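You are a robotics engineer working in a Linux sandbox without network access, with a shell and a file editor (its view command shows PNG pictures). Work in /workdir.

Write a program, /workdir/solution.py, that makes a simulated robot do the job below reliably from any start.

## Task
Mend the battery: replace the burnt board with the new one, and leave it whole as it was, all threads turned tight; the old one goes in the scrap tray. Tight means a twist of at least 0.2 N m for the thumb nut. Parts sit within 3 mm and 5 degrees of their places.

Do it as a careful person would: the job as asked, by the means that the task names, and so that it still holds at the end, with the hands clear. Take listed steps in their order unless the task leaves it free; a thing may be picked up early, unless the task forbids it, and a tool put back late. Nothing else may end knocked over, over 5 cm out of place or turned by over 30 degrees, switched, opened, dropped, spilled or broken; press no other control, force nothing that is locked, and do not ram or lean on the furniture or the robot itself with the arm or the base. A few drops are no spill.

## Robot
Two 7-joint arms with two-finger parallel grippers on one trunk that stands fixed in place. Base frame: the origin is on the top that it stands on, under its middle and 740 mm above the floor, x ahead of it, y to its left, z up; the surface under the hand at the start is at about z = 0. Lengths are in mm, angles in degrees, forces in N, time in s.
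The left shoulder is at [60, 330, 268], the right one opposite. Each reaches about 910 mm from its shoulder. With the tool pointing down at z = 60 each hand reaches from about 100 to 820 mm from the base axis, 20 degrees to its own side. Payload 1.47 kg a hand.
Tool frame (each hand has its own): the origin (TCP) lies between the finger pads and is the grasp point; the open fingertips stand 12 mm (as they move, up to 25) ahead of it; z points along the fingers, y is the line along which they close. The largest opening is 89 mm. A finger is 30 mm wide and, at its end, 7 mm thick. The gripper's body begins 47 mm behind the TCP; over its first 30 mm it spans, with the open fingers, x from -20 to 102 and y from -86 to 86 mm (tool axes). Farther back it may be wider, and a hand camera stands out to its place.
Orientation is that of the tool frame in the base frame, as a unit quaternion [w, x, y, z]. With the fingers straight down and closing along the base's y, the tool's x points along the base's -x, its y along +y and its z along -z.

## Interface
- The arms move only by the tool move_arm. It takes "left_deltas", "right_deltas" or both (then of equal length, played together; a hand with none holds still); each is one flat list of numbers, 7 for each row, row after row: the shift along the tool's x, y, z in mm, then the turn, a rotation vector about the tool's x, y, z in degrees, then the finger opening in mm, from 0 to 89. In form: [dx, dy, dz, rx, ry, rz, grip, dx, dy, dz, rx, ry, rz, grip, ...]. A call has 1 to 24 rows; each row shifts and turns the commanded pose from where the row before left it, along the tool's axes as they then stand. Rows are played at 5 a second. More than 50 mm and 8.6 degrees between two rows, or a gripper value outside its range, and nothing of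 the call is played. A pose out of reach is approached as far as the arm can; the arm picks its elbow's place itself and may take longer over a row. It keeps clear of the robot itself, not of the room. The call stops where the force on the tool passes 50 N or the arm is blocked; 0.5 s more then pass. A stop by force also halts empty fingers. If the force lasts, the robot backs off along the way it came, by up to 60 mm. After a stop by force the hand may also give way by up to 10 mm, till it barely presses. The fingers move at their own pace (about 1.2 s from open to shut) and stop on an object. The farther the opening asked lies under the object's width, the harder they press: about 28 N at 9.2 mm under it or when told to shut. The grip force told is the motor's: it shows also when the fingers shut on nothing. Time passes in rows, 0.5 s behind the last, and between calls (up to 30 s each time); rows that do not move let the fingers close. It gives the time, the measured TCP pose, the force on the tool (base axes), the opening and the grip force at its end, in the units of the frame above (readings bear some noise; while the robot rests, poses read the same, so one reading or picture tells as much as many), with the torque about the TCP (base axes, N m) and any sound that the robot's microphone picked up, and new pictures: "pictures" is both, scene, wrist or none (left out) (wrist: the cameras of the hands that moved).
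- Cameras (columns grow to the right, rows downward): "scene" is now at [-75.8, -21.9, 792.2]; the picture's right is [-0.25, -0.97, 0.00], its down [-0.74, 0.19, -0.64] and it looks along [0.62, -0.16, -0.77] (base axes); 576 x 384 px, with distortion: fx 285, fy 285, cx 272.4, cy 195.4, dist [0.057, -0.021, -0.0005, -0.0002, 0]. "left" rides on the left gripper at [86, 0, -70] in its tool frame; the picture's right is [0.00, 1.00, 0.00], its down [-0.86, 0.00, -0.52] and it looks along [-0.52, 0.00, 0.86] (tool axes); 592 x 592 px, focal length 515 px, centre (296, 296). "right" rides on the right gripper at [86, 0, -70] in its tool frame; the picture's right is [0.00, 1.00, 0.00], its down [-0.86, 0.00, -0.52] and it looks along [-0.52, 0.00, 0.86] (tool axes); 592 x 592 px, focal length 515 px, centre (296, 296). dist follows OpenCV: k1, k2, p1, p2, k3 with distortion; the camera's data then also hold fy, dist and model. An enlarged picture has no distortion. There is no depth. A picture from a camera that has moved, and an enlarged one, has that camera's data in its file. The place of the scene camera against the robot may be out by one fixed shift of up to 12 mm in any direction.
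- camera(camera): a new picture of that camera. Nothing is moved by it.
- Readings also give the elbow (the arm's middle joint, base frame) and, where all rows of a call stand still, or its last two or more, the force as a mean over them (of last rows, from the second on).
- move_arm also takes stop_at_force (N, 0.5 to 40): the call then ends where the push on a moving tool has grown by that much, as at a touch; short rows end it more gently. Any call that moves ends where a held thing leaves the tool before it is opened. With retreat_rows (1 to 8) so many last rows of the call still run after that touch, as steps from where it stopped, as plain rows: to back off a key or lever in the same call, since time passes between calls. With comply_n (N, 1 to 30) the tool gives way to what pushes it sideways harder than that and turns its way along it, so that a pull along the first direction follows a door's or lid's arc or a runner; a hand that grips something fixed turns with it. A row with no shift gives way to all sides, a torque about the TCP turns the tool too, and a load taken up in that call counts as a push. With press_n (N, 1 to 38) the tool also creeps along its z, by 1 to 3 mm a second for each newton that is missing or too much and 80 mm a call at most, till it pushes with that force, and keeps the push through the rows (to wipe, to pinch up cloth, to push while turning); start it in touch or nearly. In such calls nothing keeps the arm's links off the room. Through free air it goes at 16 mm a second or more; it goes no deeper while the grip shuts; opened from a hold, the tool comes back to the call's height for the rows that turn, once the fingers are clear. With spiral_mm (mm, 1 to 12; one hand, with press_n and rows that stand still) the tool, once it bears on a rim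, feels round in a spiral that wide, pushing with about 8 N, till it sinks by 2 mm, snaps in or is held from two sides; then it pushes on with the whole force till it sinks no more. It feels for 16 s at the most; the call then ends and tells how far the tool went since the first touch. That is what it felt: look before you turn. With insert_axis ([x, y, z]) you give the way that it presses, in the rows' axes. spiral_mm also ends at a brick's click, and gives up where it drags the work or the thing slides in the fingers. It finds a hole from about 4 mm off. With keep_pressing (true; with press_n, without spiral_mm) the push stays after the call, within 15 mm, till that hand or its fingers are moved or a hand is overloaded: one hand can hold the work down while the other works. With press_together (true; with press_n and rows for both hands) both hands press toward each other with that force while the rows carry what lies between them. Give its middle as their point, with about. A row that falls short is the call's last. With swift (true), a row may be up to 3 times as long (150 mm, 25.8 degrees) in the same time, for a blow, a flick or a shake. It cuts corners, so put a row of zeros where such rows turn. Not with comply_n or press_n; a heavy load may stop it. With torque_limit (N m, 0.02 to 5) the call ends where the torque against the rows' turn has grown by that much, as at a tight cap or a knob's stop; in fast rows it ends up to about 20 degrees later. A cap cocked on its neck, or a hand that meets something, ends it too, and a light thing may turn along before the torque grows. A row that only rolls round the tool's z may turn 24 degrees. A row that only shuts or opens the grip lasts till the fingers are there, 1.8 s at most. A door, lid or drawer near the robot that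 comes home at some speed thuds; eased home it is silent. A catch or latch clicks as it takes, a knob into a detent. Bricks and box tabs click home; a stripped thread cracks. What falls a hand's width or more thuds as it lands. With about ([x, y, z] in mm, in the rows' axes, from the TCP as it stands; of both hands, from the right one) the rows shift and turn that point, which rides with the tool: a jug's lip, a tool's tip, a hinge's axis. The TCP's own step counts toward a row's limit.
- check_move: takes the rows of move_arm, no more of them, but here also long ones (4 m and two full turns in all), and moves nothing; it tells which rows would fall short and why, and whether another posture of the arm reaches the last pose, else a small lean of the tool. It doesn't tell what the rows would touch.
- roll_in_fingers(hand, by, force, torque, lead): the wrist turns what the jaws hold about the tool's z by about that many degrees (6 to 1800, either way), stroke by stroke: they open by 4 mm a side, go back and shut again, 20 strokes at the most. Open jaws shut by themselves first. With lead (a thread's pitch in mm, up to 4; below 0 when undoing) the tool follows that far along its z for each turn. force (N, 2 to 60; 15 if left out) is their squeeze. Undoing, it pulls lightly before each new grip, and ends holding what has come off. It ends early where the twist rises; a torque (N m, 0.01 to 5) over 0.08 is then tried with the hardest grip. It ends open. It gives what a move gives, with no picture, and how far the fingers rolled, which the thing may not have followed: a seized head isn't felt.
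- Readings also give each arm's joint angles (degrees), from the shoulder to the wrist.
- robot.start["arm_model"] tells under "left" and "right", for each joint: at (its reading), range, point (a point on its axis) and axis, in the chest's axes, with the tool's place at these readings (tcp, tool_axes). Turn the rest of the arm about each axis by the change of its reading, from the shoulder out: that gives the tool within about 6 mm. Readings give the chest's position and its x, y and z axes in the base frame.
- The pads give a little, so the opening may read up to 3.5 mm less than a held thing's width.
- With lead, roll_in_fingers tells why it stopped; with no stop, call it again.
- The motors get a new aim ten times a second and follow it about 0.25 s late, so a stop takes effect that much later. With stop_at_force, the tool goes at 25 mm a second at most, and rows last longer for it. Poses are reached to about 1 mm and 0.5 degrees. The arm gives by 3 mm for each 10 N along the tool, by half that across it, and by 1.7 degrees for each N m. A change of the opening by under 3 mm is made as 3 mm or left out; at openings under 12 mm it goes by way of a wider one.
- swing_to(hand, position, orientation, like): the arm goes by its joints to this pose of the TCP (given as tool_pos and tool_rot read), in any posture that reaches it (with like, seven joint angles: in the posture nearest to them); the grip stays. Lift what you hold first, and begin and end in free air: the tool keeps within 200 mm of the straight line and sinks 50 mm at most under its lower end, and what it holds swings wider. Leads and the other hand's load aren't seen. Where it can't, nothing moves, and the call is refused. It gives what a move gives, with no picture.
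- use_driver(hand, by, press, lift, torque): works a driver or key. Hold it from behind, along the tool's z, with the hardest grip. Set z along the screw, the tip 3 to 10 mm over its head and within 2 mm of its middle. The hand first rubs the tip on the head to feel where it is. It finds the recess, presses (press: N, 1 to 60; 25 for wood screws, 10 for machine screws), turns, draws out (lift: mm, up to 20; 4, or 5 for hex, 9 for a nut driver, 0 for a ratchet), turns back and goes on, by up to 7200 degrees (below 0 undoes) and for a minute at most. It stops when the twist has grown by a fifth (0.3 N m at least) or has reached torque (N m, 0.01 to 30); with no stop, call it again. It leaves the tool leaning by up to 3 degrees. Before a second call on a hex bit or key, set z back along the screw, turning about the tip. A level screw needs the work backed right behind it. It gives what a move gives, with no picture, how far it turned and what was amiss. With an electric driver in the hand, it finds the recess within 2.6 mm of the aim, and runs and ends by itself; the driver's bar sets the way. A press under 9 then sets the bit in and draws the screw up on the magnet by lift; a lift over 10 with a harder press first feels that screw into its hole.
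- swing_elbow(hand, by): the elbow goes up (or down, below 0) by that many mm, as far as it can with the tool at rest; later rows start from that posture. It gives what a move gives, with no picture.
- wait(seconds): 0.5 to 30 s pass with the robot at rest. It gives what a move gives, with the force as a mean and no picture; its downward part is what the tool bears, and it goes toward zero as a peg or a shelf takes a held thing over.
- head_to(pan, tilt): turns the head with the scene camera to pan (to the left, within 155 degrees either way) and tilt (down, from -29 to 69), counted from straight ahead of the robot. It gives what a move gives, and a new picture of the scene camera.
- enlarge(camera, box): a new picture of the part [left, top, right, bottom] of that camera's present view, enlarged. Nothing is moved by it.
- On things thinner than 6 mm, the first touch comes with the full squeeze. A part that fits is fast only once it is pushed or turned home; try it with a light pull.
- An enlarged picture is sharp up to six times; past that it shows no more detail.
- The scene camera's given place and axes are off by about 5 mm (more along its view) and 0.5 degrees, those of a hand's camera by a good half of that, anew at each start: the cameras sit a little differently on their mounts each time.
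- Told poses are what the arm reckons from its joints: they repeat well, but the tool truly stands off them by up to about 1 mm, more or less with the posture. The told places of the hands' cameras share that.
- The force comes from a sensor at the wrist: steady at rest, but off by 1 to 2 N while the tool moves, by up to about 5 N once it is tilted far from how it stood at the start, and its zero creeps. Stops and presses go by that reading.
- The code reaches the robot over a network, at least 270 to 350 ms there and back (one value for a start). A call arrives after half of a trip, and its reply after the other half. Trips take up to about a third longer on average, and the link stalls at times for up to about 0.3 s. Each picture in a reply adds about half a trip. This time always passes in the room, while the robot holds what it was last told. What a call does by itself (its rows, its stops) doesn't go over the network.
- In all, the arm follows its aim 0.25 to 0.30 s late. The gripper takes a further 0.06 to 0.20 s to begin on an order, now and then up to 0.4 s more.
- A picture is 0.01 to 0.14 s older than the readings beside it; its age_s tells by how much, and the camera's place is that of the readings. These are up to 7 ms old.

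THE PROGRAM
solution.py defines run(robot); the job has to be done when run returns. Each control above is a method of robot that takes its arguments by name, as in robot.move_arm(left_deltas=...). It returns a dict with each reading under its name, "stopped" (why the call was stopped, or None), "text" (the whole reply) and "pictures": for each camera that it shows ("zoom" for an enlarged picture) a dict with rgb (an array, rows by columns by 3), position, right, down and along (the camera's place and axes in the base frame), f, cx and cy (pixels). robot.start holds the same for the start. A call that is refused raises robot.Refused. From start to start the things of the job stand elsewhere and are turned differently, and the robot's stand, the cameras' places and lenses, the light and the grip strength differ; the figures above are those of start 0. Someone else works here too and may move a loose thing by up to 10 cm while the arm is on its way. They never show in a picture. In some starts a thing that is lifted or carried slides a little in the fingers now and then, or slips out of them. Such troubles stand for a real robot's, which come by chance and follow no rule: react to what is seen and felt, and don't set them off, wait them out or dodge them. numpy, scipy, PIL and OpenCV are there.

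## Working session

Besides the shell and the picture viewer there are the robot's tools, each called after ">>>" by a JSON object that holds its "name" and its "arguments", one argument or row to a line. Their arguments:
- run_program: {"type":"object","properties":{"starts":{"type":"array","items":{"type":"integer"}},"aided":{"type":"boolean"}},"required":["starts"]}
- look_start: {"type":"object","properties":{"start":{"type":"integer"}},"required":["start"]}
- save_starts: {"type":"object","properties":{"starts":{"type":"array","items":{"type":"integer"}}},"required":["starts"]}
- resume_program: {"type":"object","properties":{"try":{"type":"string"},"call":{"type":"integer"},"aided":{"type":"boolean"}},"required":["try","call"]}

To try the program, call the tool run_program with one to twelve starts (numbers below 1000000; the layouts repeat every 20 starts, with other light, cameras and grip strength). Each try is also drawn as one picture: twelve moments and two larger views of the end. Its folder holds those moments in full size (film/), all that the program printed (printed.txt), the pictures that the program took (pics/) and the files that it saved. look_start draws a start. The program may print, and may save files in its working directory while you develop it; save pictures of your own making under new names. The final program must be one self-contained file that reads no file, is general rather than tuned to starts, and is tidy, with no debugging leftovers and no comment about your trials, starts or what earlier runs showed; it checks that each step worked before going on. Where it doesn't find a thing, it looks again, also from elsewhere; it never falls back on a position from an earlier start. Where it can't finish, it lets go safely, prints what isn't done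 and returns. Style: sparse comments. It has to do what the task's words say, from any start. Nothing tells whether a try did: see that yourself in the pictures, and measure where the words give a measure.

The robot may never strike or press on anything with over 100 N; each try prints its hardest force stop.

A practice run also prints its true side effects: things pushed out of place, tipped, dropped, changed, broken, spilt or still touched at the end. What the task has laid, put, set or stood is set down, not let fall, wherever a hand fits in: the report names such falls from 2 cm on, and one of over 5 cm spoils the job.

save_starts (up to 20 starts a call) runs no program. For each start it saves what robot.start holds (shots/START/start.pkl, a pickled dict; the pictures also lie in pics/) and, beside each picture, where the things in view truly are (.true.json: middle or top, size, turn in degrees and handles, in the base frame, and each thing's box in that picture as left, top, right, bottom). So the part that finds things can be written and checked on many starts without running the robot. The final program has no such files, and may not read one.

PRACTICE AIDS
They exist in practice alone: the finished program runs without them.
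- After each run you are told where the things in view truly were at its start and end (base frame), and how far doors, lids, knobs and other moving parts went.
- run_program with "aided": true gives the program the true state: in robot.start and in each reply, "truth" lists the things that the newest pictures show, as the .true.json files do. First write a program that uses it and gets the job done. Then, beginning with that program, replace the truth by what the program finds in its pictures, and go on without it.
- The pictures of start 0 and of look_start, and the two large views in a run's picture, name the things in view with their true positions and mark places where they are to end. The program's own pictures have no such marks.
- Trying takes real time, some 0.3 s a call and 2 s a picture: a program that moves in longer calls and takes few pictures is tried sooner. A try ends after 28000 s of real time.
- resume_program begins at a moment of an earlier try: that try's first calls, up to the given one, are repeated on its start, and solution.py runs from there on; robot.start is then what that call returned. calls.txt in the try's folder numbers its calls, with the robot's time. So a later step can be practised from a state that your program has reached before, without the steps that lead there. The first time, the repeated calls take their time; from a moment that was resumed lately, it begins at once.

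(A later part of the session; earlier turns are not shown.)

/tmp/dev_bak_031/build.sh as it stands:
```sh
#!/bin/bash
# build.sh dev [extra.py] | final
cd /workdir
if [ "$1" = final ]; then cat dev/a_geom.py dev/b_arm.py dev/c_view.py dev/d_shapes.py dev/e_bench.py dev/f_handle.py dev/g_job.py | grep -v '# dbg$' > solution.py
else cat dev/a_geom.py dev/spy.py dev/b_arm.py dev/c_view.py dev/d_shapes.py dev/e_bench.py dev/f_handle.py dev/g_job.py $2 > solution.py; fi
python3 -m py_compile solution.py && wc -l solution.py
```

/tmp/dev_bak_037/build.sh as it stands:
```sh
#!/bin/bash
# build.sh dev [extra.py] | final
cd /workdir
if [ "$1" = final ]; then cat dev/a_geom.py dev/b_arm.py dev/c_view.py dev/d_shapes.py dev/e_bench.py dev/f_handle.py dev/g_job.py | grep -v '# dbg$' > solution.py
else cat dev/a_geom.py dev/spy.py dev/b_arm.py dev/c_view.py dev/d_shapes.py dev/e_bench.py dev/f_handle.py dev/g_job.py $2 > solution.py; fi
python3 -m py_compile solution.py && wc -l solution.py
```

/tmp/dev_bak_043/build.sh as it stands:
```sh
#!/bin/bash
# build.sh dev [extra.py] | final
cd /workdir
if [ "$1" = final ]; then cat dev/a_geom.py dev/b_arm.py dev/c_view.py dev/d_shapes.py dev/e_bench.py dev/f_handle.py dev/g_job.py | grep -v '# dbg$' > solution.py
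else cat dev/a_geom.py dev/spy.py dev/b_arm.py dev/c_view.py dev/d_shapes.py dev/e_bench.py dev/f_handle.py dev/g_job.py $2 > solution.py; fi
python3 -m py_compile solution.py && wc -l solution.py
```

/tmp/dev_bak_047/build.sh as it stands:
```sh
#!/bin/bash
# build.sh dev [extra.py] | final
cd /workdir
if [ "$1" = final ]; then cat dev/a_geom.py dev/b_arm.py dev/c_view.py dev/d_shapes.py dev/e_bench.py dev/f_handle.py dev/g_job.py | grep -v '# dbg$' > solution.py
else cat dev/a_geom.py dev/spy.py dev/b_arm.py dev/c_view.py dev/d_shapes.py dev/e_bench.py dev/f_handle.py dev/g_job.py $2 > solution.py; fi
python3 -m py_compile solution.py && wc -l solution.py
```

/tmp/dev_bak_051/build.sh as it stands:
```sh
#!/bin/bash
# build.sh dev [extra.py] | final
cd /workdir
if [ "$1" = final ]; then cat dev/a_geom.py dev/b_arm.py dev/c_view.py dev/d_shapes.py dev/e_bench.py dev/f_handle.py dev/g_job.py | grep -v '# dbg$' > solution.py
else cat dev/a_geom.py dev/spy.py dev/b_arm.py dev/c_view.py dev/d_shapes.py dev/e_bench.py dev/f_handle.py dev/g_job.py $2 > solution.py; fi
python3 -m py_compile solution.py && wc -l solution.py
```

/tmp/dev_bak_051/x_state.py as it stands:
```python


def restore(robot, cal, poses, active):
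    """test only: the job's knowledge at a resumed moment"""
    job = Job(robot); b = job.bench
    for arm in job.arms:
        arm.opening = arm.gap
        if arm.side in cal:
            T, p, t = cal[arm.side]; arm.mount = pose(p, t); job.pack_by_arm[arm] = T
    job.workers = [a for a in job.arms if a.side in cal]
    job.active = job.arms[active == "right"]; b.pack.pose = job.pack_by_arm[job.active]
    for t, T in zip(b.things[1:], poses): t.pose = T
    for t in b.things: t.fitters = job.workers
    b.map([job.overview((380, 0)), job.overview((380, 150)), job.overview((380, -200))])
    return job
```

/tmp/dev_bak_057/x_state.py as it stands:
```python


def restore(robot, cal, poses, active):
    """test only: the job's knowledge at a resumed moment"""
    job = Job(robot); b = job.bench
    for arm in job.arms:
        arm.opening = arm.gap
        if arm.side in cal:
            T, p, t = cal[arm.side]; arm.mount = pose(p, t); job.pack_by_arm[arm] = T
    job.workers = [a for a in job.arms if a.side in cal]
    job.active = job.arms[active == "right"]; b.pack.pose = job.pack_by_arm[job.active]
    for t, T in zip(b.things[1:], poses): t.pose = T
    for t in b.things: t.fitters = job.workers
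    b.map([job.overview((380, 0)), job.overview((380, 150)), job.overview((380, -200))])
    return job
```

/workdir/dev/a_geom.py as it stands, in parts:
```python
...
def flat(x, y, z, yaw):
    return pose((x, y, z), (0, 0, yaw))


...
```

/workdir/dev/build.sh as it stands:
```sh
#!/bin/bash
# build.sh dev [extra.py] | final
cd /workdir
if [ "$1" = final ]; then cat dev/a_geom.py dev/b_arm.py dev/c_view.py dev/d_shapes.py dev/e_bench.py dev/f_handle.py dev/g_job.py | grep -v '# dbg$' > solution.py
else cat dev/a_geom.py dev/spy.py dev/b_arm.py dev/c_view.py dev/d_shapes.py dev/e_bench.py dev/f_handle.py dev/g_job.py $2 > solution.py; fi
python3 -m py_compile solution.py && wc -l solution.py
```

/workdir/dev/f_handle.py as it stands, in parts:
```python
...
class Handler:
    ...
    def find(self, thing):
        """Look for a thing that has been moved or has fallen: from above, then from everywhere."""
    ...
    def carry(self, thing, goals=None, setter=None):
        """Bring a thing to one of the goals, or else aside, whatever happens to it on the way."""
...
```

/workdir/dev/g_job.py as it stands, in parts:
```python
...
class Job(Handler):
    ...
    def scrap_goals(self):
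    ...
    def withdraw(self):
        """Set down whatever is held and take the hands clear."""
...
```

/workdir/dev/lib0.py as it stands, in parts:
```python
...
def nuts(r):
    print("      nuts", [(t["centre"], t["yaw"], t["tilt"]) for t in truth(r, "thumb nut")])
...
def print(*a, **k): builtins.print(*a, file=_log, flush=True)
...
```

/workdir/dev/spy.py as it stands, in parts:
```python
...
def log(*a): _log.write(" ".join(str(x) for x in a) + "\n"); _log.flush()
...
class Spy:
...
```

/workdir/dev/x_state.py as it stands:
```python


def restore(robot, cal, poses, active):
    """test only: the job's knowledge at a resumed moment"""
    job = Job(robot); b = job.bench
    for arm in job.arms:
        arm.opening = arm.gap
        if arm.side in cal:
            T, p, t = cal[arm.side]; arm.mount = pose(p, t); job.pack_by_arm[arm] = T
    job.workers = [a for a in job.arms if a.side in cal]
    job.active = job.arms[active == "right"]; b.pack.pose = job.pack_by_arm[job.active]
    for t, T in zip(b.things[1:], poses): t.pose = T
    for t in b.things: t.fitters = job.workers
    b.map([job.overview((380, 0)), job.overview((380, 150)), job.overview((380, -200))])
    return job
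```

```bash
cd /workdir && grep -n -E "calibrated|back |spot " runs/057_start437/log.txt | head; sed -n '119,132p' runs/057_start437/log.txt | cut -c1-220; sed -n '60,85p' runs/057_start437/calls.txt | tr '\n' ';'; echo; sed -n '170,186p' runs/058_start602/calls.txt | tr '\n' ';'
```

```text
3:   spot pack 0.84 (259.0 -138.0 0.0|-91.3 0.0)
4:   back 473.88349480848444 ['left', 'right']
5:   spot leaflet 0.90 (460.0 -120.0 0.0|-94.1 0.0)
6:   spot scrap tray 0.13 (676.0 176.0 0.0|15.3 0.0)
7:   spot new board 0.90 (203.3 212.3 0.0|25.5 0.0)
24:   spot scrap tray 0.87 (172.0 -472.0 0.0|76.4 0.0)
44:   calibrated right (260.2 -139.9 0.0|-90.0 0.1) 0.93 [-0.34 -2.08  0.18] [0.23 0.01 0.28]
65:   calibrated left (259.9 -138.7 -0.0|-90.0 0.2) 0.94 [-1.52 -1.56 -1.87] [-0.    0.14  0.31]
4003:Traceback (most recent call last):
#85 move_ L {'stop_at_force': 5} t171 n4 g13.0 p[260.1,-99.3,103.1] yaw54.8 tilt0.1 q[64,10,0,125,0,43,120] F[0.5,0.0,-0.3] Mz0.03 gap25.7/28 stopped in row 2 (left hand): TOUCH
#86 move_ L  t178 n24 g13.0 p[259.7,-99.5,103.6] yaw55.1 tilt0.3 q[61,10,3,125,0,43,120] F[1.0,-0.4,-0.4] Mz0.01 gap25.7/28 
      T (thumbn,[259,-99,87],-56,0)
#87 move_ L {'stop_at_force': 5} t179 n4 g13.0 p[258.9,-99.2,111.8] yaw55.0 tilt0.1 q[61,9,3,125,0,44,120] F[0.6,0.1,-0.9] Mz0.01 gap25.7/28 
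      T (thumbn,[259,-99,96],-56,0)
#88 move_ L  t182 n6 g13.0 p[259.9,-99.2,151.5] yaw55.0 tilt0.1 q[61,6,3,123,0,51,120] F[0.4,0.4,0.1] Mz0.02 gap13.2/0 
      T (thumbn,[256,-93,85],-45,60)
   DROPPED thumb nut [259.9, -99.2, 151.5] [([256.0, -93.0, 85.0], 60), ([260.0, -239.0, 79.0], 0)]
#89 move_ L  t183 n2 g13.0 p[259.6,-99.7,191.8] yaw55.0 tilt0.3 q[60,2,4,119,0,57,120] F[0.9,0.1,0.0] Mz0.01 gap13.2/0 
#90 check L ok
#91 move_ L  t185 n3 g89.0 p[258.9,-99.1,240.5] yaw54.9 tilt0.3 q[60,0,4,114,0,64,120] F[1.0,0.3,0.3] Mz0.01 gap75.1/0 
#92 move_ L {'pictures': 'wrist'} t186 n1 g89.0 p[259.4,-98.9,240.3] yaw55.0 tilt0.3 q[60,0,4,114,0,64,120] F[0.4,0.2,0.2] Mz0.01 gap88.3/0 
   sight thumb nut 0 (256.2 -87.2 72.0|30.9 0.0) (253.3 -90.7 72.0|30.9 0.0) 0.46 0.91
   sight thumb nut 0 (256.2 -87.2 72.0|30.9 0.0) (254.5 -90.8 74.0|31.1 4.8) 0.48 0.91
60 96.3 s move_arm;61 98.3 s move_arm;62 99.3 s move_arm;63 100.3 s move_arm;64 101.9 s move_arm;65 103.3 s move_arm;66 104.3 s move_arm;67 105.3 s move_arm;68 106.4 s move_arm;69 107.4 s move_arm;70 108.4 s move_arm;71 109.4 s move_arm;72 110.4 s move_arm;73 111.4 s move_arm;74 112.5 s move_arm;75 113.5 s move_arm;76 120.5 s move_arm;77 127.5 s move_arm;78 134.3 s move_arm;79 141.1 s move_arm;80 147.7 s move_arm;81 154.7 s move_arm;82 156.0 s move_arm;83 162.8 s move_arm;84 169.8 s move_arm;85 171.1 s move_arm;
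170 362.9 s move_arm;171 364.2 s move_arm;172 367.1 s move_arm;173 368.5 s move_arm;174 370.4 s move_arm;175 371.6 s move_arm;176 372.0 s check_move;177 377.6 s move_arm;178 380.1 s move_arm;179 380.4 s check_move;180 381.2 s move_arm;181 382.5 s move_arm;182 382.8 s check_move;183 384.9 s move_arm;184 386.0 s move_arm;185 394.3 s check_move;186 400.0 s move_arm;
```

```bash
cd /workdir && cat dev/x_state.py > tmp/x_res.py && cat >> tmp/x_res.py <<'E'


def run(robot):
    robot = Spy(robot)
    try:
        if robot.start["clock"] < 250:
            P = flat(259.9, -138.7, 0, -90)
            job = restore(robot, {"right": (flat(260.2, -139.9, 0, -90), (-0.34, -2.08, 0.18), (0.23, 0.01, 0.28)), "left": (P, (-1.52, -1.56, -1.87), (0, .14, .31))},
                          [flat(172, -472, 0, 76.4), flat(460, -120, 0, -94), P @ flat(30, 0, 68, 0), P @ flat(30, 0, 50, 0), flat(203, 212, 0, 25.5), flat(260, -99, 120, 0), P @ flat(100, 0, 72, 0)], "left")
            job.find(job.bench.nuts[0]); job.carry(job.bench.nuts[0])
        else:
            P = flat(260, -40, 0, -90)
            job = restore(robot, {"right": (P, (0, 0, 0), (0, 0, 0)), "left": (P, (0, 0, 0), (0, 0, 0))},
                          [flat(333, -340, 0, -120), flat(555, -210, 0, -84), flat(359, 240, 0, 0), flat(330, -340, 100, -120), flat(170, 247, 0, 87), flat(399, 59, 0, 0), flat(380, 140, 0, 0)], "right")
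            job.find(job.bench.old); job.carry(job.bench.old, job.scrap_goals())
        print("done")
    except Exception:
        log(traceback.format_exc()); print("failed")
    job.withdraw()
E
dev/build.sh dev tmp/x_res.py
```

```text
1878 solution.py
```

>>> {"name": "resume_program", "arguments": {
  "try": "057_start437",
  "call": 88,
  "aided": true
}}

```text
start 437: the program ran to its end; ended at 237 s after 32 calls; force stops 0; side effects: none; picture: runs/060_start437/film.png
truly, at the start (base frame, mm): new board middle [204.0, 217.0, 8.0], turned 25.0 degrees; service hatch middle [260.0, -170.0, 79.0], turned -90.0 degrees; thumb nut middle [260.0, -100.0, 79.0], turned -90.0 degrees; thumb nut middle [260.0, -240.0, 79.0], turned -90.0 degrees; leaflet middle [453.0, -125.0, 133.0], turned -96.0 degrees; scooter pack middle [260.0, -140.0, 44.0], turned -90.0 degrees
truly, at the end (base frame, mm): new board middle [204.0, 217.0, 8.0], turned 25.0 degrees; service hatch middle [260.0, -169.0, 79.0], turned -90.0 degrees; thumb nut middle [232.0, 100.0, 8.0], turned 8.0 degrees; thumb nut middle [260.0, -239.0, 79.0], turned -90.0 degrees; scrap top [170.0, -478.0, 4.0], turned -104.0 degrees; scooter pack middle [260.0, -139.0, 44.0], turned -90.0 degrees; leaflet middle [453.0, -125.0, 133.0], turned -96.0 degrees
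done
```

>>> {"name": "resume_program", "arguments": {
  "try": "058_start602",
  "call": 178,
  "aided": true
}}

```text
start 602: the program ran to its end; ended at 399 s after 13 calls; force stops 0; side effects: none; picture: runs/061_start602/film.png
truly, at the start (base frame, mm): new board middle [170.0, 247.0, 8.0], turned 87.0 degrees; service hatch middle [260.0, -70.0, 79.0], turned -90.0 degrees; thumb nut middle [260.0, 0.0, 79.0], turned -90.0 degrees; thumb nut middle [260.0, -140.0, 79.0], turned -90.0 degrees; scrap top [327.0, -346.0, 4.0], turned -123.0 degrees; leaflet middle [555.0, -210.0, 133.0], turned -84.0 degrees; scrap tray middle [327.0, -346.0, 15.0], turned -123.0 degrees; scooter pack middle [260.0, -40.0, 44.0], turned -90.0 degrees
truly, at the end (base frame, mm): new board middle [170.0, 247.0, 8.0], turned 87.0 degrees; service hatch middle [359.0, 240.0, 11.0], turned 0.0 degrees; thumb nut middle [399.0, 59.0, 8.0], turned -141.0 degrees; thumb nut middle [380.0, 140.0, 8.0], turned 135.0 degrees; burnt board middle [352.0, -339.0, 12.0], turned 60.0 degrees; scrap top [328.0, -347.0, 4.0], turned -123.0 degrees; scrap tray middle [328.0, -347.0, 15.0], turned -123.0 degrees; leaflet middle [555.0, -210.0, 133.0], turned -84.0 degrees; scooter pack middle [260.0, -40.0, 44.0], turned -90.0 degrees
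done
```

```bash
cd /workdir && grep -v "sight " runs/060_start437/log.txt | grep -v "check [LR] ok" | cut -c1-190 | tail -45; echo; grep -v "sight " runs/061_start602/log.txt | cut -c1-190 | tail -22
```

```text
#1 head_ R {'pan': 0.0, 'tilt': 58.9283419391537} t183 n0 g p[220.9,-521.7,578.4] yaw55.0 tilt0.1 q[5,-26,-26,73,-15,129,-84] F[0.0,0.3,-0.2] Mz0.00 gap88.8/0 
#2 head_ R {'pan': 17.700427788667195, 'tilt': 57.686339714287506} t185 n0 g p[220.9,-521.7,578.4] yaw55.0 tilt0.1 q[5,-26,-26,73,-15,129,-84] F[0.2,0.2,-0.3] Mz0.01 gap88.8/0 
#3 head_ R {'pan': -23.051300916473025, 'tilt': 56.78117917808121} t187 n0 g p[220.9,-521.7,578.4] yaw55.0 tilt0.1 q[5,-26,-26,73,-15,129,-84] F[0.1,0.3,-0.4] Mz0.00 gap88.8/0 
#4 move_ L  t188 n2 g13.2 p[259.4,-99.5,191.8] yaw55.0 tilt0.2 q[60,2,4,119,0,57,120] F[0.5,0.4,-0.2] Mz0.01 gap13.2/0 
#6 move_ L  t190 n3 g89.0 p[258.9,-99.5,240.4] yaw54.9 tilt0.1 q[60,0,4,114,0,65,120] F[0.6,0.2,0.0] Mz0.01 gap73.9/0 
#7 move_ L {'pictures': 'wrist'} t191 n1 g89.0 p[259.7,-98.8,240.0] yaw55.0 tilt0.3 q[60,0,4,114,0,65,120] F[0.6,-0.1,0.2] Mz0.02 gap88.3/0 
   seen thumb nut 0.90 (254.9 -90.0 71.8|-54.9 0.0) 3
   way thumb nut left 7.4 grip 0/35 (240.0 100.0 0.0|0.0 0.0) rolls -17 -42 stretch 256 280 z 154
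#9 move_ L  t201 n17 g60.0 p[227.9,-52.8,160.4] yaw-55.2 tilt35.0 q[53,-17,7,160,-42,2,48] F[0.5,-0.1,0.0] Mz-0.01 gap59.5/0 
#10 move_ L {'pictures': 'wrist'} t202 n1 g60.0 p[228.2,-52.9,160.6] yaw-55.1 tilt35.0 q[53,-17,7,160,-42,2,48] F[0.6,-0.1,-0.1] Mz-0.02 gap59.5/0 
   seen thumb nut 0.93 (255.4 -90.7 71.7|-55.8 0.1) 3
   way thumb nut left 7.4 grip 0/35 (240.0 100.0 0.0|0.0 0.0) rolls -15 -42 stretch 256 280 z 154
#12 move_ L  t205 n2 g36.0 p[240.9,-69.2,132.1] yaw-55.8 tilt34.9 q[22,-7,33,152,-74,-3,76] F[0.5,0.2,-0.2] Mz-0.04 gap35.5/0 
#13 move_ L {'stop_at_force': 8} t208 n10 g36.0 p[251.6,-86.2,103.0] yaw-55.9 tilt34.9 q[19,4,37,142,-106,3,105] F[0.6,-0.1,0.0] Mz-0.02 gap35.5/0 
#14 move_ L  t209 n1 g13.2 p[251.7,-85.8,102.9] yaw-55.9 tilt34.9 q[19,4,37,142,-105,3,105] F[0.7,0.1,0.5] Mz-0.02 gap25.7/28 
      T (thumbn,[256,-93,85],-43,60)
#15 move_ L {'stop_at_force': 12} t211 n5 g13.2 p[251.9,-86.2,122.6] yaw-55.8 tilt34.9 q[19,0,36,145,-89,0,89] F[0.6,0.0,-0.6] Mz-0.02 gap25.7/28 
      T (thumbn,[256,-93,105],-43,60)
#16 move_ L  t213 n2 g13.2 p[251.7,-86.1,157.9] yaw-55.9 tilt35.2 q[40,-9,19,153,-41,0,46] F[0.7,0.0,-0.5] Mz-0.03 gap25.7/28 
      T (thumbn,[256,-93,140],-43,60)
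#18 move_ L  t217 n14 g13.2 p[266.3,100.5,95.3] yaw0.0 tilt19.8 q[60,-6,-20,146,12,55,31] F[1.0,0.2,-0.4] Mz0.03 gap25.7/28 
      T (thumbn,[256,100,78],7,5)
#19 move_ L {'pictures': 'wrist'} t218 n1 g13.2 p[266.5,100.3,95.2] yaw0.0 tilt19.8 q[60,-6,-20,146,12,55,31] F[0.6,0.3,-0.5] Mz0.03 gap25.7/28 
#20 move_ L  t219 n3 g13.2 p[242.5,100.8,44.1] yaw0.0 tilt19.8 q[61,-1,-18,152,18,45,28] F[0.5,0.3,-0.3] Mz0.03 gap25.7/28 
      T (thumbn,[232,101,27],7,5)
#21 move_ L  t220 n2 g13.2 p[243.4,99.3,44.2] yaw0.0 tilt19.8 q[61,0,-18,151,19,45,28] F[0.6,0.1,-0.2] Mz0.02 gap25.7/28 
      T (thumbn,[233,99,27],7,5)
#22 move_ L  t222 n2 g13.2 p[243.5,100.6,44.2] yaw0.2 tilt20.3 q[61,0,-18,151,19,45,28] F[0.4,-0.1,-0.3] Mz0.01 gap25.7/28 
      T (thumbn,[233,100,28],7,5)
#23 move_ L  t223 n2 g13.2 p[242.9,99.2,44.3] yaw-0.2 tilt20.1 q[61,0,-18,151,19,45,27] F[0.7,0.1,-0.1] Mz0.02 gap25.7/28 
      T (thumbn,[233,99,27],7,5)
#24 move_ L {'stop_at_force': 4} t226 n12 g13.2 p[243.3,99.1,28.7] yaw-0.2 tilt20.1 q[61,2,-17,151,21,42,25] F[0.5,0.3,0.5] Mz0.04 gap25.7/28 stopped in row 12 (left hand): TOUCH
      T (thumbn,[233,99,12],7,5)
   put thumb nut [0. 0. 0.] height -0.44
#25 move_ L  t228 n1 g36.0 p[243.3,99.1,28.7] yaw-0.2 tilt20.1 q[61,2,-17,151,21,42,25] F[0.8,0.2,0.0] Mz0.03 gap35.5/0 
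      T (thumbn,[232,100,8],8,0)
#26 move_ L  t229 n3 g36.0 p[267.4,99.9,94.7] yaw-0.2 tilt20.1 q[58,-6,-18,146,13,55,31] F[0.4,0.0,0.0] Mz0.01 gap35.5/0 
#27 move_ L  t230 n2 g36.0 p[267.0,99.3,134.3] yaw-0.1 tilt20.1 q[57,-11,-18,144,10,62,34] F[0.3,0.3,0.2] Mz0.03 gap35.5/0 
#29 move_ L  t233 n6 g89.0 p[239.1,99.6,240.4] yaw-8.5 tilt0.3 q[58,-36,-5,147,-3,69,47] F[0.9,0.1,0.0] Mz0.01 gap88.8/0 
#30 move_ L {'pictures': 'wrist'} t234 n1 g89.0 p[239.2,99.6,240.2] yaw-8.5 tilt0.2 q[58,-36,-5,147,-3,69,47] F[0.7,-0.1,0.0] Mz0.01 gap88.8/0 
   seen thumb nut 1.00 (231.1 100.9 0.0|0.0 0.0) 0
#31 move_ L  t236 n1 g89.0 p[239.2,99.6,240.2] yaw-8.5 tilt0.2 q[58,-36,-5,147,-3,69,47] F[0.7,-0.2,0.2] Mz0.01 gap88.8/0 
#32 move_ L  t237 n2 g89.0 p[238.7,99.1,249.8] yaw-8.5 tilt0.2 q[58,-37,-5,145,-3,71,47] F[0.6,0.0,0.2] Mz0.02 gap88.8/0 

#1 head_ R {'pan': 0.0, 'tilt': 58.9283419391537} t381 n0 g p[333.6,-345.6,103.9] yaw-119.1 tilt0.1 q[-1,-27,-2,165,-1,42,116] F[-0.2,0.4,0.0] Mz0.01 gap6.3/0 
#2 head_ R {'pan': 17.700427788667195, 'tilt': 57.686339714287506} t383 n0 g p[333.6,-345.6,103.9] yaw-119.1 tilt0.1 q[-1,-27,-2,165,-1,42,116] F[-0.2,0.3,0.1] Mz0.00 gap6.3/0 
#3 head_ R {'pan': -23.051300916473025, 'tilt': 56.78117917808121} t385 n0 g p[333.6,-345.6,103.9] yaw-119.1 tilt0.1 q[-1,-27,-2,165,-1,42,116] F[-0.1,0.3,0.1] Mz0.01 gap6.3/0 
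#4 move_ R  t387 n2 g18.1 p[334.3,-345.1,143.6] yaw-119.1 tilt0.0 q[-1,-33,-1,161,-1,51,116] F[-0.4,0.2,-0.1] Mz0.00 gap18.5/0 
#5 check R ok
#6 move_ R  t389 n6 g89.0 p[330.5,-339.5,239.6] yaw-117.8 tilt0.1 q[0,-41,-1,150,0,71,116] F[-0.5,0.0,-0.3] Mz0.00 gap88.8/0 
#7 move_ R {'pictures': 'wrist'} t390 n1 g89.0 p[330.4,-339.5,239.3] yaw-117.8 tilt0.2 q[0,-41,-1,150,0,71,116] F[-0.4,0.1,-0.4] Mz0.01 gap88.8/0 
   seen burnt board 0.85 (351.5 -340.2 6.7|59.9 0.7) 1
#8 move_ R  t393 n2 g89.0 p[330.4,-339.9,279.6] yaw-117.8 tilt0.2 q[0,-41,-1,143,0,78,116] F[-0.3,0.2,-0.2] Mz0.00 gap88.8/0 
#9 check R ok
#10 move_ R  t395 n3 g89.0 p[333.7,-339.6,239.8] yaw-117.8 tilt0.2 q[-1,-40,0,149,0,71,116] F[-0.4,0.4,0.1] Mz0.00 gap88.8/0 
#11 move_ R {'pictures': 'wrist'} t396 n1 g89.0 p[333.7,-339.6,240.0] yaw-117.8 tilt0.2 q[-1,-40,0,149,0,71,116] F[-0.5,0.6,-0.1] Mz0.00 gap88.8/0 
   seen scrap tray 1.02 (328.1 -346.9 0.5|-123.5 0.0) 0
#12 move_ R  t397 n1 g89.0 p[333.7,-339.6,240.0] yaw-117.8 tilt0.2 q[-1,-40,0,149,0,71,116] F[-0.3,0.5,0.0] Mz0.01 gap88.8/0 
#13 move_ R  t399 n2 g89.0 p[333.6,-339.6,250.1] yaw-117.8 tilt0.1 q[-1,-40,0,148,0,73,116] F[-0.2,0.3,-0.2] Mz0.00 gap88.8/0 
```

```bash
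cd /workdir; dev/build.sh dev
```

```text
1844 solution.py
```

>>> {"name": "run_program", "arguments": {
  "starts": [452,453,454,455,456,457,458,459,442,444,447,451],
  "aided": true
}}

```text
start 452: the program ran to its end; ended at 870 s after 420 calls; force stops 0; side effects: none; picture: runs/062_start452/film.png
truly, at the start (base frame, mm): new board middle [49.0, 136.0, 8.0], turned -108.0 degrees; service hatch middle [260.0, -70.0, 79.0], turned -90.0 degrees; thumb nut middle [260.0, 0.0, 79.0], turned -90.0 degrees; thumb nut middle [260.0, -140.0, 79.0], turned -90.0 degrees; scrap top [204.0, -313.0, 4.0], turned -110.0 degrees; leaflet middle [532.0, -201.0, 133.0], turned -85.0 degrees; scooter pack middle [260.0, -40.0, 44.0], turned -90.0 degrees
truly, at the end (base frame, mm): service hatch middle [260.0, -71.0, 78.0], turned -90.0 degrees; thumb nut middle [260.0, -1.0, 79.0], turned -77.0 degrees; thumb nut middle [259.0, -141.0, 79.0], turned -47.0 degrees; burnt board middle [209.0, -298.0, 12.0], turned 50.0 degrees; scrap top [204.0, -313.0, 4.0], turned -110.0 degrees; scooter pack middle [260.0, -41.0, 44.0], turned -90.0 degrees; leaflet middle [532.0, -201.0, 133.0], turned -85.0 degrees; scrap tray middle [204.0, -313.0, 15.0], turned -110.0 degrees
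The new board is in, the pack is closed with both nuts tight, and the burnt board is in the tray.

start 453: the program ran to its end; ended at 361 s after 168 calls; force stops 0; side effects: rp nut2 on the floor; picture: runs/062_start453/film.png
truly, at the start (base frame, mm): new board middle [241.0, 285.0, 8.0], turned -114.0 degrees; service hatch middle [260.0, 30.0, 79.0], turned -90.0 degrees; thumb nut middle [260.0, 100.0, 79.0], turned -90.0 degrees; thumb nut middle [260.0, -40.0, 79.0], turned -90.0 degrees; scrap top [272.0, -278.0, 4.0], turned -69.0 degrees; leaflet middle [512.0, -76.0, 133.0], turned -81.0 degrees; scooter pack middle [260.0, 60.0, 44.0], turned -90.0 degrees; scrap tray middle [272.0, -278.0, 15.0], turned -69.0 degrees
truly, at the end (base frame, mm): new board middle [241.0, 285.0, 8.0], turned -113.0 degrees; service hatch middle [259.0, 30.0, 79.0], turned -90.0 degrees; thumb nut middle [401.0, 200.0, 8.0], turned -164.0 degrees; scrap top [272.0, -278.0, 4.0], turned -69.0 degrees
Stopped: the thumb nut is not to be found. Not done: take off a thumb nut; take off the hatch; put the burnt board in the scrap tray; fit the new board; fit the hatch; screw a thumb nut on tight; screw a thumb nut on tight; check the closed pack.

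start 454: the program ran to its end; ended at 851 s after 413 calls; force stops 0; side effects: none; picture: runs/062_start454/film.png
truly, at the start (base frame, mm): new board middle [186.0, 286.0, 8.0], turned 72.0 degrees; service hatch middle [260.0, 30.0, 79.0], turned -90.0 degrees; thumb nut middle [260.0, 100.0, 79.0], turned -90.0 degrees; thumb nut middle [260.0, -40.0, 79.0], turned -90.0 degrees; scrap top [250.0, -250.0, 4.0], turned -82.0 degrees; leaflet middle [515.0, -17.0, 133.0], turned -105.0 degrees; scooter pack middle [260.0, 60.0, 44.0], turned -90.0 degrees; scrap tray middle [250.0, -250.0, 15.0], turned -82.0 degrees
truly, at the end (base frame, mm): service hatch middle [260.0, 29.0, 78.0], turned -90.0 degrees; thumb nut middle [259.0, 99.0, 79.0], turned -106.0 degrees; thumb nut middle [259.0, -41.0, 79.0], turned -3.0 degrees; burnt board middle [250.0, -251.0, 12.0], turned -81.0 degrees; scrap top [250.0, -250.0, 4.0], turned -82.0 degrees; scooter pack middle [259.0, 59.0, 44.0], turned -90.0 degrees; leaflet middle [515.0, -17.0, 133.0], turned -105.0 degrees; scrap tray middle [250.0, -250.0, 15.0], turned -82.0 degrees
The new board is in, the pack is closed with both nuts tight, and the burnt board is in the tray.

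start 455: the program ran to its end; ended at 888 s after 461 calls; force stops 0; side effects: none; picture: runs/062_start455/film.png
truly, at the start (base frame, mm): new board middle [157.0, 210.0, 8.0], turned -151.0 degrees; service hatch middle [260.0, -70.0, 79.0], turned -90.0 degrees; thumb nut middle [260.0, 0.0, 79.0], turned -90.0 degrees; thumb nut middle [260.0, -140.0, 79.0], turned -90.0 degrees; scrap top [260.0, -329.0, 4.0], turned -99.0 degrees; leaflet middle [544.0, -130.0, 133.0], turned -84.0 degrees; scooter pack middle [260.0, -40.0, 44.0], turned -90.0 degrees; scrap tray middle [260.0, -329.0, 15.0], turned -99.0 degrees
truly, at the end (base frame, mm): service hatch middle [259.0, -71.0, 78.0], turned -90.0 degrees; thumb nut middle [260.0, -1.0, 79.0], turned -59.0 degrees; thumb nut middle [260.0, -141.0, 79.0], turned -73.0 degrees; burnt board middle [260.0, -330.0, 12.0], turned -99.0 degrees; scrap top [260.0, -329.0, 4.0], turned -99.0 degrees; scooter pack middle [260.0, -41.0, 44.0], turned -90.0 degrees; leaflet middle [544.0, -130.0, 133.0], turned -84.0 degrees; scrap tray middle [260.0, -329.0, 15.0], turned -99.0 degrees
The new board is in, the pack is closed with both nuts tight, and the burnt board is in the tray.

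start 456: the program ran to its end; ended at 735 s after 347 calls; force stops 0; side effects: none; picture: runs/062_start456/film.png
truly, at the start (base frame, mm): new board middle [467.0, -246.0, 8.0], turned -161.0 degrees; service hatch middle [570.0, -40.0, 79.0], turned 0.0 degrees; thumb nut middle [500.0, -40.0, 79.0], turned 0.0 degrees; thumb nut middle [640.0, -40.0, 79.0], turned 0.0 degrees; scrap top [832.0, -117.0, 4.0], turned -21.0 degrees; leaflet middle [682.0, 213.0, 133.0], turned -21.0 degrees; scooter pack middle [540.0, -40.0, 44.0], turned 0.0 degrees
truly, at the end (base frame, mm): service hatch middle [570.0, -38.0, 78.0], turned 0.0 degrees; thumb nut middle [500.0, -39.0, 79.0], turned 3.0 degrees; thumb nut middle [640.0, -39.0, 79.0], turned 12.0 degrees; burnt board middle [832.0, -117.0, 12.0], turned -21.0 degrees; scrap top [832.0, -117.0, 4.0], turned -21.0 degrees; scooter pack middle [540.0, -39.0, 44.0], turned 0.0 degrees; leaflet middle [682.0, 213.0, 133.0], turned -21.0 degrees; scrap tray middle [832.0, -117.0, 15.0], turned -21.0 degrees
The new board is in, the pack is closed with both nuts tight, and the burnt board is in the tray.

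start 457: the program ran to its end; ended at 668 s after 400 calls; force stops 0; side effects: none; picture: runs/062_start457/film.png
truly, at the start (base frame, mm): new board middle [204.0, 217.0, 8.0], turned 25.0 degrees; service hatch middle [260.0, -170.0, 79.0], turned -90.0 degrees; thumb nut middle [260.0, -100.0, 79.0], turned -90.0 degrees; thumb nut middle [260.0, -240.0, 79.0], turned -90.0 degrees; leaflet middle [453.0, -125.0, 133.0], turned -96.0 degrees; scooter pack middle [260.0, -140.0, 44.0], turned -90.0 degrees
truly, at the end (base frame, mm): new board middle [204.0, 217.0, 8.0], turned 25.0 degrees; service hatch middle [260.0, -170.0, 79.0], turned -89.0 degrees; thumb nut middle [159.0, -120.0, 8.0], turned 71.0 degrees; thumb nut middle [12.0, 69.0, 8.0], turned -71.0 degrees; scrap top [170.0, -478.0, 4.0], turned -104.0 degrees
Stopped: no hand can bring the thumb nut to its place. Not done: take off a thumb nut; take off the hatch; put the burnt board in the scrap tray; fit the new board; fit the hatch; screw a thumb nut on tight; screw a thumb nut on tight; check the closed pack.

start 458: the program ran to its end; ended at 969 s after 512 calls; force stops 0; side effects: none; picture: runs/062_start458/film.png
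truly, at the start (base frame, mm): service hatch middle [260.0, 130.0, 79.0], turned -90.0 degrees; thumb nut middle [260.0, 200.0, 79.0], turned -90.0 degrees; thumb nut middle [260.0, 60.0, 79.0], turned -90.0 degrees; scrap top [152.0, -72.0, 4.0], turned -86.0 degrees; leaflet middle [506.0, 106.0, 133.0], turned -91.0 degrees; scooter pack middle [260.0, 160.0, 44.0], turned -90.0 degrees; scrap tray middle [152.0, -72.0, 15.0], turned -86.0 degrees
truly, at the end (base frame, mm): service hatch middle [260.0, 130.0, 78.0], turned -90.0 degrees; thumb nut middle [260.0, 200.0, 79.0], turned 78.0 degrees; thumb nut middle [260.0, 60.0, 79.0], turned -70.0 degrees; burnt board middle [133.0, -68.0, 12.0], turned -92.0 degrees; scrap top [134.0, -74.0, 4.0], turned -91.0 degrees; scooter pack middle [260.0, 160.0, 44.0], turned -90.0 degrees; leaflet middle [506.0, 106.0, 133.0], turned -91.0 degrees; scrap tray middle [134.0, -74.0, 15.0], turned -91.0 degrees
The new board is in, the pack is closed with both nuts tight, and the burnt board is in the tray.

start 459: the program ran to its end; ended at 1112 s after 553 calls; force stops 0; side effects: none; picture: runs/062_start459/film.png
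truly, at the start (base frame, mm): new board middle [246.0, 323.0, 8.0], turned -79.0 degrees; service hatch middle [260.0, 30.0, 79.0], turned -90.0 degrees; thumb nut middle [260.0, 100.0, 79.0], turned -90.0 degrees; thumb nut middle [260.0, -40.0, 79.0], turned -90.0 degrees; scrap top [262.0, -259.0, 4.0], turned -123.0 degrees; leaflet middle [527.0, 44.0, 133.0], turned -94.0 degrees; scooter pack middle [260.0, 60.0, 44.0], turned -90.0 degrees; scrap tray middle [262.0, -259.0, 15.0], turned -123.0 degrees
truly, at the end (base frame, mm): service hatch middle [260.0, 29.0, 78.0], turned -90.0 degrees; thumb nut middle [260.0, 100.0, 79.0], turned 7.0 degrees; thumb nut middle [260.0, -40.0, 79.0], turned -6.0 degrees; burnt board middle [266.0, -256.0, 12.0], turned -123.0 degrees; scrap top [262.0, -259.0, 4.0], turned -123.0 degrees; scooter pack middle [260.0, 60.0, 44.0], turned -90.0 degrees; leaflet middle [527.0, 44.0, 133.0], turned -94.0 degrees; scrap tray middle [262.0, -259.0, 15.0], turned -123.0 degrees
The new board is in, the pack is closed with both nuts tight, and the burnt board is in the tray.

start 442: the program ran to its end; ended at 829 s after 418 calls; force stops 0; side effects: none; picture: runs/062_start442/film.png
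truly, at the start (base frame, mm): new board middle [170.0, 247.0, 8.0], turned 87.0 degrees; service hatch middle [260.0, -70.0, 79.0], turned -90.0 degrees; thumb nut middle [260.0, 0.0, 79.0], turned -90.0 degrees; thumb nut middle [260.0, -140.0, 79.0], turned -90.0 degrees; scrap top [327.0, -346.0, 4.0], turned -123.0 degrees; leaflet middle [555.0, -210.0, 133.0], turned -84.0 degrees; scooter pack middle [260.0, -40.0, 44.0], turned -90.0 degrees; scrap tray middle [327.0, -346.0, 15.0], turned -123.0 degrees
truly, at the end (base frame, mm): service hatch middle [261.0, -71.0, 78.0], turned -90.0 degrees; thumb nut middle [261.0, -1.0, 79.0], turned -60.0 degrees; thumb nut middle [261.0, -141.0, 79.0], turned -46.0 degrees; burnt board middle [331.0, -341.0, 12.0], turned 56.0 degrees; scrap top [327.0, -346.0, 4.0], turned -123.0 degrees; scooter pack middle [261.0, -41.0, 44.0], turned -90.0 degrees; leaflet middle [555.0, -210.0, 133.0], turned -84.0 degrees; scrap tray middle [327.0, -346.0, 15.0], turned -123.0 degrees
The new board is in, the pack is closed with both nuts tight, and the burnt board is in the tray.

start 444: the program ran to its end; ended at 418 s after 194 calls; force stops 0; side effects: none; picture: runs/062_start444/film.png
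truly, at the start (base frame, mm): new board middle [43.0, 207.0, 8.0], turned -151.0 degrees; service hatch middle [260.0, -20.0, 79.0], turned -90.0 degrees; thumb nut middle [260.0, 50.0, 79.0], turned -90.0 degrees; thumb nut middle [260.0, -90.0, 79.0], turned -90.0 degrees; scrap top [268.0, -262.0, 4.0], turned -79.0 degrees; scrap tray middle [268.0, -262.0, 15.0], turned -79.0 degrees; scooter pack middle [260.0, 10.0, 44.0], turned -90.0 degrees; leaflet middle [565.0, -12.0, 133.0], turned -78.0 degrees
truly, at the end (base frame, mm): new board middle [43.0, 207.0, 8.0], turned -151.0 degrees; service hatch middle [279.0, 260.0, 11.0], turned 0.0 degrees; thumb nut middle [400.0, -100.0, 8.0], turned 24.0 degrees; thumb nut middle [400.0, -20.0, 8.0], turned -137.0 degrees; burnt board middle [269.0, -268.0, 12.0], turned -79.0 degrees; scrap top [268.0, -262.0, 4.0], turned -79.0 degrees
Stopped: no hand can bring the new board to its place. Not done: fit the new board; fit the hatch; screw a thumb nut on tight; screw a thumb nut on tight; check the closed pack.

start 447: the program ran to its end; ended at 794 s after 379 calls; force stops 0; side effects: none; picture: runs/062_start447/film.png
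truly, at the start (base frame, mm): new board middle [197.0, 135.0, 8.0], turned 133.0 degrees; service hatch middle [260.0, -120.0, 79.0], turned -90.0 degrees; thumb nut middle [260.0, -50.0, 79.0], turned -90.0 degrees; thumb nut middle [260.0, -190.0, 79.0], turned -90.0 degrees; scrap top [214.0, -356.0, 4.0], turned -96.0 degrees; leaflet middle [509.0, -139.0, 133.0], turned -82.0 degrees; scooter pack middle [260.0, -90.0, 44.0], turned -90.0 degrees; scrap tray middle [214.0, -356.0, 15.0], turned -96.0 degrees
truly, at the end (base frame, mm): service hatch middle [260.0, -119.0, 78.0], turned -90.0 degrees; thumb nut middle [259.0, -49.0, 79.0], turned -63.0 degrees; thumb nut middle [259.0, -189.0, 79.0], turned -72.0 degrees; burnt board middle [214.0, -355.0, 12.0], turned -96.0 degrees; scrap top [214.0, -356.0, 4.0], turned -96.0 degrees; scooter pack middle [259.0, -89.0, 44.0], turned -90.0 degrees; leaflet middle [509.0, -139.0, 133.0], turned -82.0 degrees; scrap tray middle [214.0, -356.0, 15.0], turned -96.0 degrees
The new board is in, the pack is closed with both nuts tight, and the burnt board is in the tray.

start 451: the program ran to its end; ended at 929 s after 479 calls; force stops 0; side effects: none; picture: runs/062_start451/film.png
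truly, at the start (base frame, mm): service hatch middle [260.0, 230.0, 79.0], turned -90.0 degrees; thumb nut middle [260.0, 300.0, 79.0], turned -90.0 degrees; thumb nut middle [260.0, 160.0, 79.0], turned -90.0 degrees; scrap top [164.0, -11.0, 4.0], turned -116.0 degrees; leaflet middle [512.0, 282.0, 133.0], turned -92.0 degrees; scooter pack middle [260.0, 260.0, 44.0], turned -90.0 degrees; scrap tray middle [164.0, -11.0, 15.0], turned -116.0 degrees
truly, at the end (base frame, mm): new board middle [260.0, 230.0, 58.0], turned -90.0 degrees; service hatch middle [260.0, 229.0, 78.0], turned -90.0 degrees; thumb nut middle [260.0, 299.0, 79.0], turned -106.0 degrees; thumb nut middle [260.0, 159.0, 79.0], turned -80.0 degrees; burnt board middle [166.0, -6.0, 12.0], turned -116.0 degrees; scrap top [164.0, -11.0, 4.0], turned -116.0 degrees; scooter pack middle [260.0, 259.0, 44.0], turned -90.0 degrees; leaflet middle [512.0, 282.0, 133.0], turned -92.0 degrees; scrap tray middle [164.0, -11.0, 15.0], turned -116.0 degrees
The new board is in, the pack is closed with both nuts tight, and the burnt board is in the tray.
```

```bash
cd /workdir; grep -v "sight " runs/062_start444/log.txt | awk '/== fit the new/{f=1} f' | cut -c1-330 | head -60
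```

```text
== fit the new board
   way new board right 9.1 grip -90/45 (259.6 -19.6 50.0|-90.0 0.0) rolls -58 -132 stretch 347 429 z None
   way new board right 9.4 grip 90/-25 (259.6 -19.6 50.0|-90.0 0.0) rolls 141 50 stretch 386 370 z None
   way new board right 9.8 grip -90/35 (259.6 -19.6 50.0|-90.0 0.0) rolls -47 -131 stretch 362 400 z None
   way new board right 9.8 grip 0/25 (259.6 -19.6 50.0|-90.0 0.0) rolls -126 151 stretch 534 399 z None
   way new board right 9.9 grip 0/35 (259.6 -19.6 50.0|-90.0 0.0) rolls -127 151 stretch 562 438 z None
   way new board right 10.0 grip 90/-15 (259.6 -19.6 50.0|-90.0 0.0) rolls 146 52 stretch 416 340 z None
   way new board right 10.2 grip 180/-15 (259.6 -19.6 50.0|-90.0 0.0) rolls 56 -30 stretch 507 359 z None
   way new board right 10.6 grip -90/57 (259.6 -19.6 50.0|-90.0 0.0) rolls -78 -131 stretch 339 463 z None
   way new board right 10.7 grip 0/15 (259.6 -19.6 50.0|-90.0 0.0) rolls -124 150 stretch 507 359 z None
   way new board right 10.9 grip -90/25 (259.6 -19.6 50.0|-90.0 0.0) rolls -39 -130 stretch 386 370 z None
   way new board right 11.3 grip 180/-25 (259.6 -19.6 50.0|-90.0 0.0) rolls 54 -29 stretch 534 399 z None
   way new board right 11.8 grip -90/15 (259.6 -19.6 50.0|-90.0 0.0) rolls -34 -128 stretch 416 340 z None
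   way new board right 12.3 grip 0/45 (259.6 -19.6 50.0|-90.0 0.0) rolls -127 151 stretch 589 475 z None
   way new board right 16.2 grip 0/35 (400.0 -220.0 0.0|-90.0 0.0) rolls -127 124 stretch 562 355 z None
   way new board right 16.3 grip 0/25 (400.0 -220.0 0.0|-90.0 0.0) rolls -126 121 stretch 534 330 z None
   way new board right 16.3 grip -90/45 (440.0 300.0 0.0|90.0 0.0) rolls -58 81 stretch 347 591 z 86
#187 check L ok
#188 move_ L  t413 n24 g60.0 p[320.8,354.3,453.3] yaw-1.7 tilt0.1 q[29,-38,-18,109,-11,106,9] F[-0.7,0.3,-0.6] Mz0.00 gap60.0/0 
#189 move_ L  t415 n8 g60.0 p[220.4,520.2,578.0] yaw42.3 tilt0.2 q[16,-29,-29,73,-19,130,19] F[-0.3,0.1,-0.7] Mz0.00 gap60.0/0 
#190 swing L {'by': 300} t417 n0 g p[221.2,520.8,577.4] yaw42.2 tilt0.2 q[4,-26,-26,74,-15,128,13] F[-0.4,-0.1,-0.8] Mz0.00 gap60.0/0 left hand out of reach, approached as far as the arm can: row 1
#191 check R right hand would fall short: row 12, 13, 14, 15, 16, 17, 18, 19, 20 (row 12: the arm would meet the other arm; short by 13.0 mm and 0.0 degrees; another posture of the arm reaches the last pose)
#192 check R right hand would fall short: row 12, 13, 14, 15, 16, 17, 18, 19, 20 (row 12: the arm would meet the other arm; short by 13.0 mm and 0.0 degrees; another posture of the arm reaches the last pose)
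#193 check R right hand would fall short: row 12, 13, 14, 15, 16, 17, 18, 19, 20 (row 12: the arm would meet the other arm; short by 13.0 mm and 0.0 degrees; another posture of the arm reaches the last pose)
#194 check R right hand would fall short: row 12, 13, 14, 15, 16, 17, 18, 19, 20 (row 12: the arm would meet the other arm; short by 13.0 mm and 0.0 degrees; another posture of the arm reaches the last pose)
   way new board right 16.4 grip 0/35 (400.0 -220.0 0.0|-60.0 0.0) rolls -127 103 stretch 562 282 z None
   way new board right 16.5 grip 0/25 (400.0 -220.0 0.0|-60.0 0.0) rolls -126 96 stretch 534 275 z None
   way new board right 17.2 grip 0/15 (400.0 -220.0 0.0|-90.0 0.0) rolls -124 117 stretch 507 308 z None
   way new board right 17.2 grip -180/57 (400.0 -220.0 0.0|-60.0 0.0) rolls 97 -125 stretch 417 397 z None
   way new board left 9.2 grip -180/45 (260.5 -19.4 50.0|-90.0 0.0) rolls -157 -152 stretch 206 512 z None
   way new board left 9.6 grip 180/35 (260.5 -19.4 50.0|-90.0 0.0) rolls -154 -153 stretch 167 474 z None
   way new board left 9.9 grip -90/35 (260.5 -19.4 50.0|-90.0 0.0) rolls 164 128 stretch 186 426 z None
   way new board left 10.1 grip -90/45 (260.5 -19.4 50.0|-90.0 0.0) rolls 165 129 stretch 228 454 z None
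   way new board left 10.2 grip -180/57 (260.5 -19.4 50.0|-90.0 0.0) rolls -159 -150 stretch 253 553 z None
   way new board left 11.9 grip -90/57 (260.5 -19.4 50.0|-90.0 0.0) rolls 166 128 stretch 276 486 z None
   way new board left 15.0 grip -180/57 (440.0 300.0 0.0|90.0 0.0) rolls -159 116 stretch 253 362 z None
   way new board left 15.0 grip -180/45 (440.0 300.0 0.0|90.0 0.0) rolls -157 112 stretch 206 339 z None
   way new board left 15.5 grip -180/45 (400.0 -220.0 0.0|90.0 0.0) rolls -157 57 stretch 206 447 z None
   way new board left 16.1 grip 180/35 (440.0 300.0 0.0|90.0 0.0) rolls -154 107 stretch 167 323 z None
   way new board left 16.3 grip -180/57 (400.0 -240.0 0.0|90.0 0.0) rolls -159 73 stretch 253 451 z None
   way new board left 16.7 grip 180/35 (400.0 -220.0 0.0|90.0 0.0) rolls -154 48 stretch 167 463 z None
   way new board left 18.0 grip -90/35 (400.0 -220.0 0.0|-60.0 0.0) rolls 164 103 stretch 186 593 z None
   way new board left 18.4 grip -90/45 (400.0 -220.0 0.0|90.0 0.0) rolls 165 -83 stretch 228 503 z None
   way new board left 18.6 grip -90/45 (400.0 -200.0 0.0|90.0 0.0) rolls 165 -83 stretch 228 484 z None
   way new board left 18.6 grip -90/35 (400.0 -220.0 0.0|90.0 0.0) rolls 164 -76 stretch 186 510 z None
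   way new board left 21.0 grip -90/57 (100.0 -140.0 0.0|-120.0 0.0) rolls 166 132 stretch 276 567 z None
   way new board left 21.0 grip -90/57 (100.0 -160.0 0.0|-120.0 0.0) rolls 166 131 stretch 276 585 z None
   way new board right 8.1 grip -90/45 (260.5 -19.4 50.0|-90.0 0.0) rolls -58 -132 stretch 347 430 z None
   way new board right 8.4 grip 90/-25 (260.5 -19.4 50.0|-90.0 0.0) rolls 141 50 stretch 386 371 z None
   way new board right 8.8 grip -90/35 (260.5 -19.4 50.0|-90.0 0.0) rolls -47 -132 stretch 362 401 z None
   way new board right 8.8 grip 0/25 (260.5 -19.4 50.0|-90.0 0.0) rolls -126 151 stretch 534 400 z None
   way new board right 8.9 grip 0/35 (260.5 -19.4 50.0|-90.0 0.0) rolls -127 151 stretch 562 439 z None
   way new board right 9.0 grip 90/-15 (260.5 -19.4 50.0|-90.0 0.0) rolls 146 52 stretch 416 341 z None
   way new board right 9.0 grip -90/57 (260.5 -19.4 50.0|-90.0 0.0) rolls -78 -131 stretch 339 464 z None
   way new board right 9.2 grip 180/-15 (260.5 -19.4 50.0|-90.0 0.0) rolls 56 -30 stretch 507 360 z None
   way new board right 9.7 grip 0/15 (260.5 -19.4 50.0|-90.0 0.0) rolls -124 150 stretch 507 360 z None
   way new board right 9.9 grip -90/25 (260.5 -19.4 50.0|-90.0 0.0) rolls -39 -130 stretch 386 371 z None
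   way new board right 10.3 grip 180/-25 (260.5 -19.4 50.0|-90.0 0.0) rolls 54 -29 stretch 534 400 z None
   way new board right 10.8 grip -90/15 (260.5 -19.4 50.0|-90.0 0.0) rolls -34 -128 stretch 416 341 z None
   way new board right 11.3 grip 0/45 (260.5 -19.4 50.0|-90.0 0.0) rolls -127 151 stretch 589 476 z None
```

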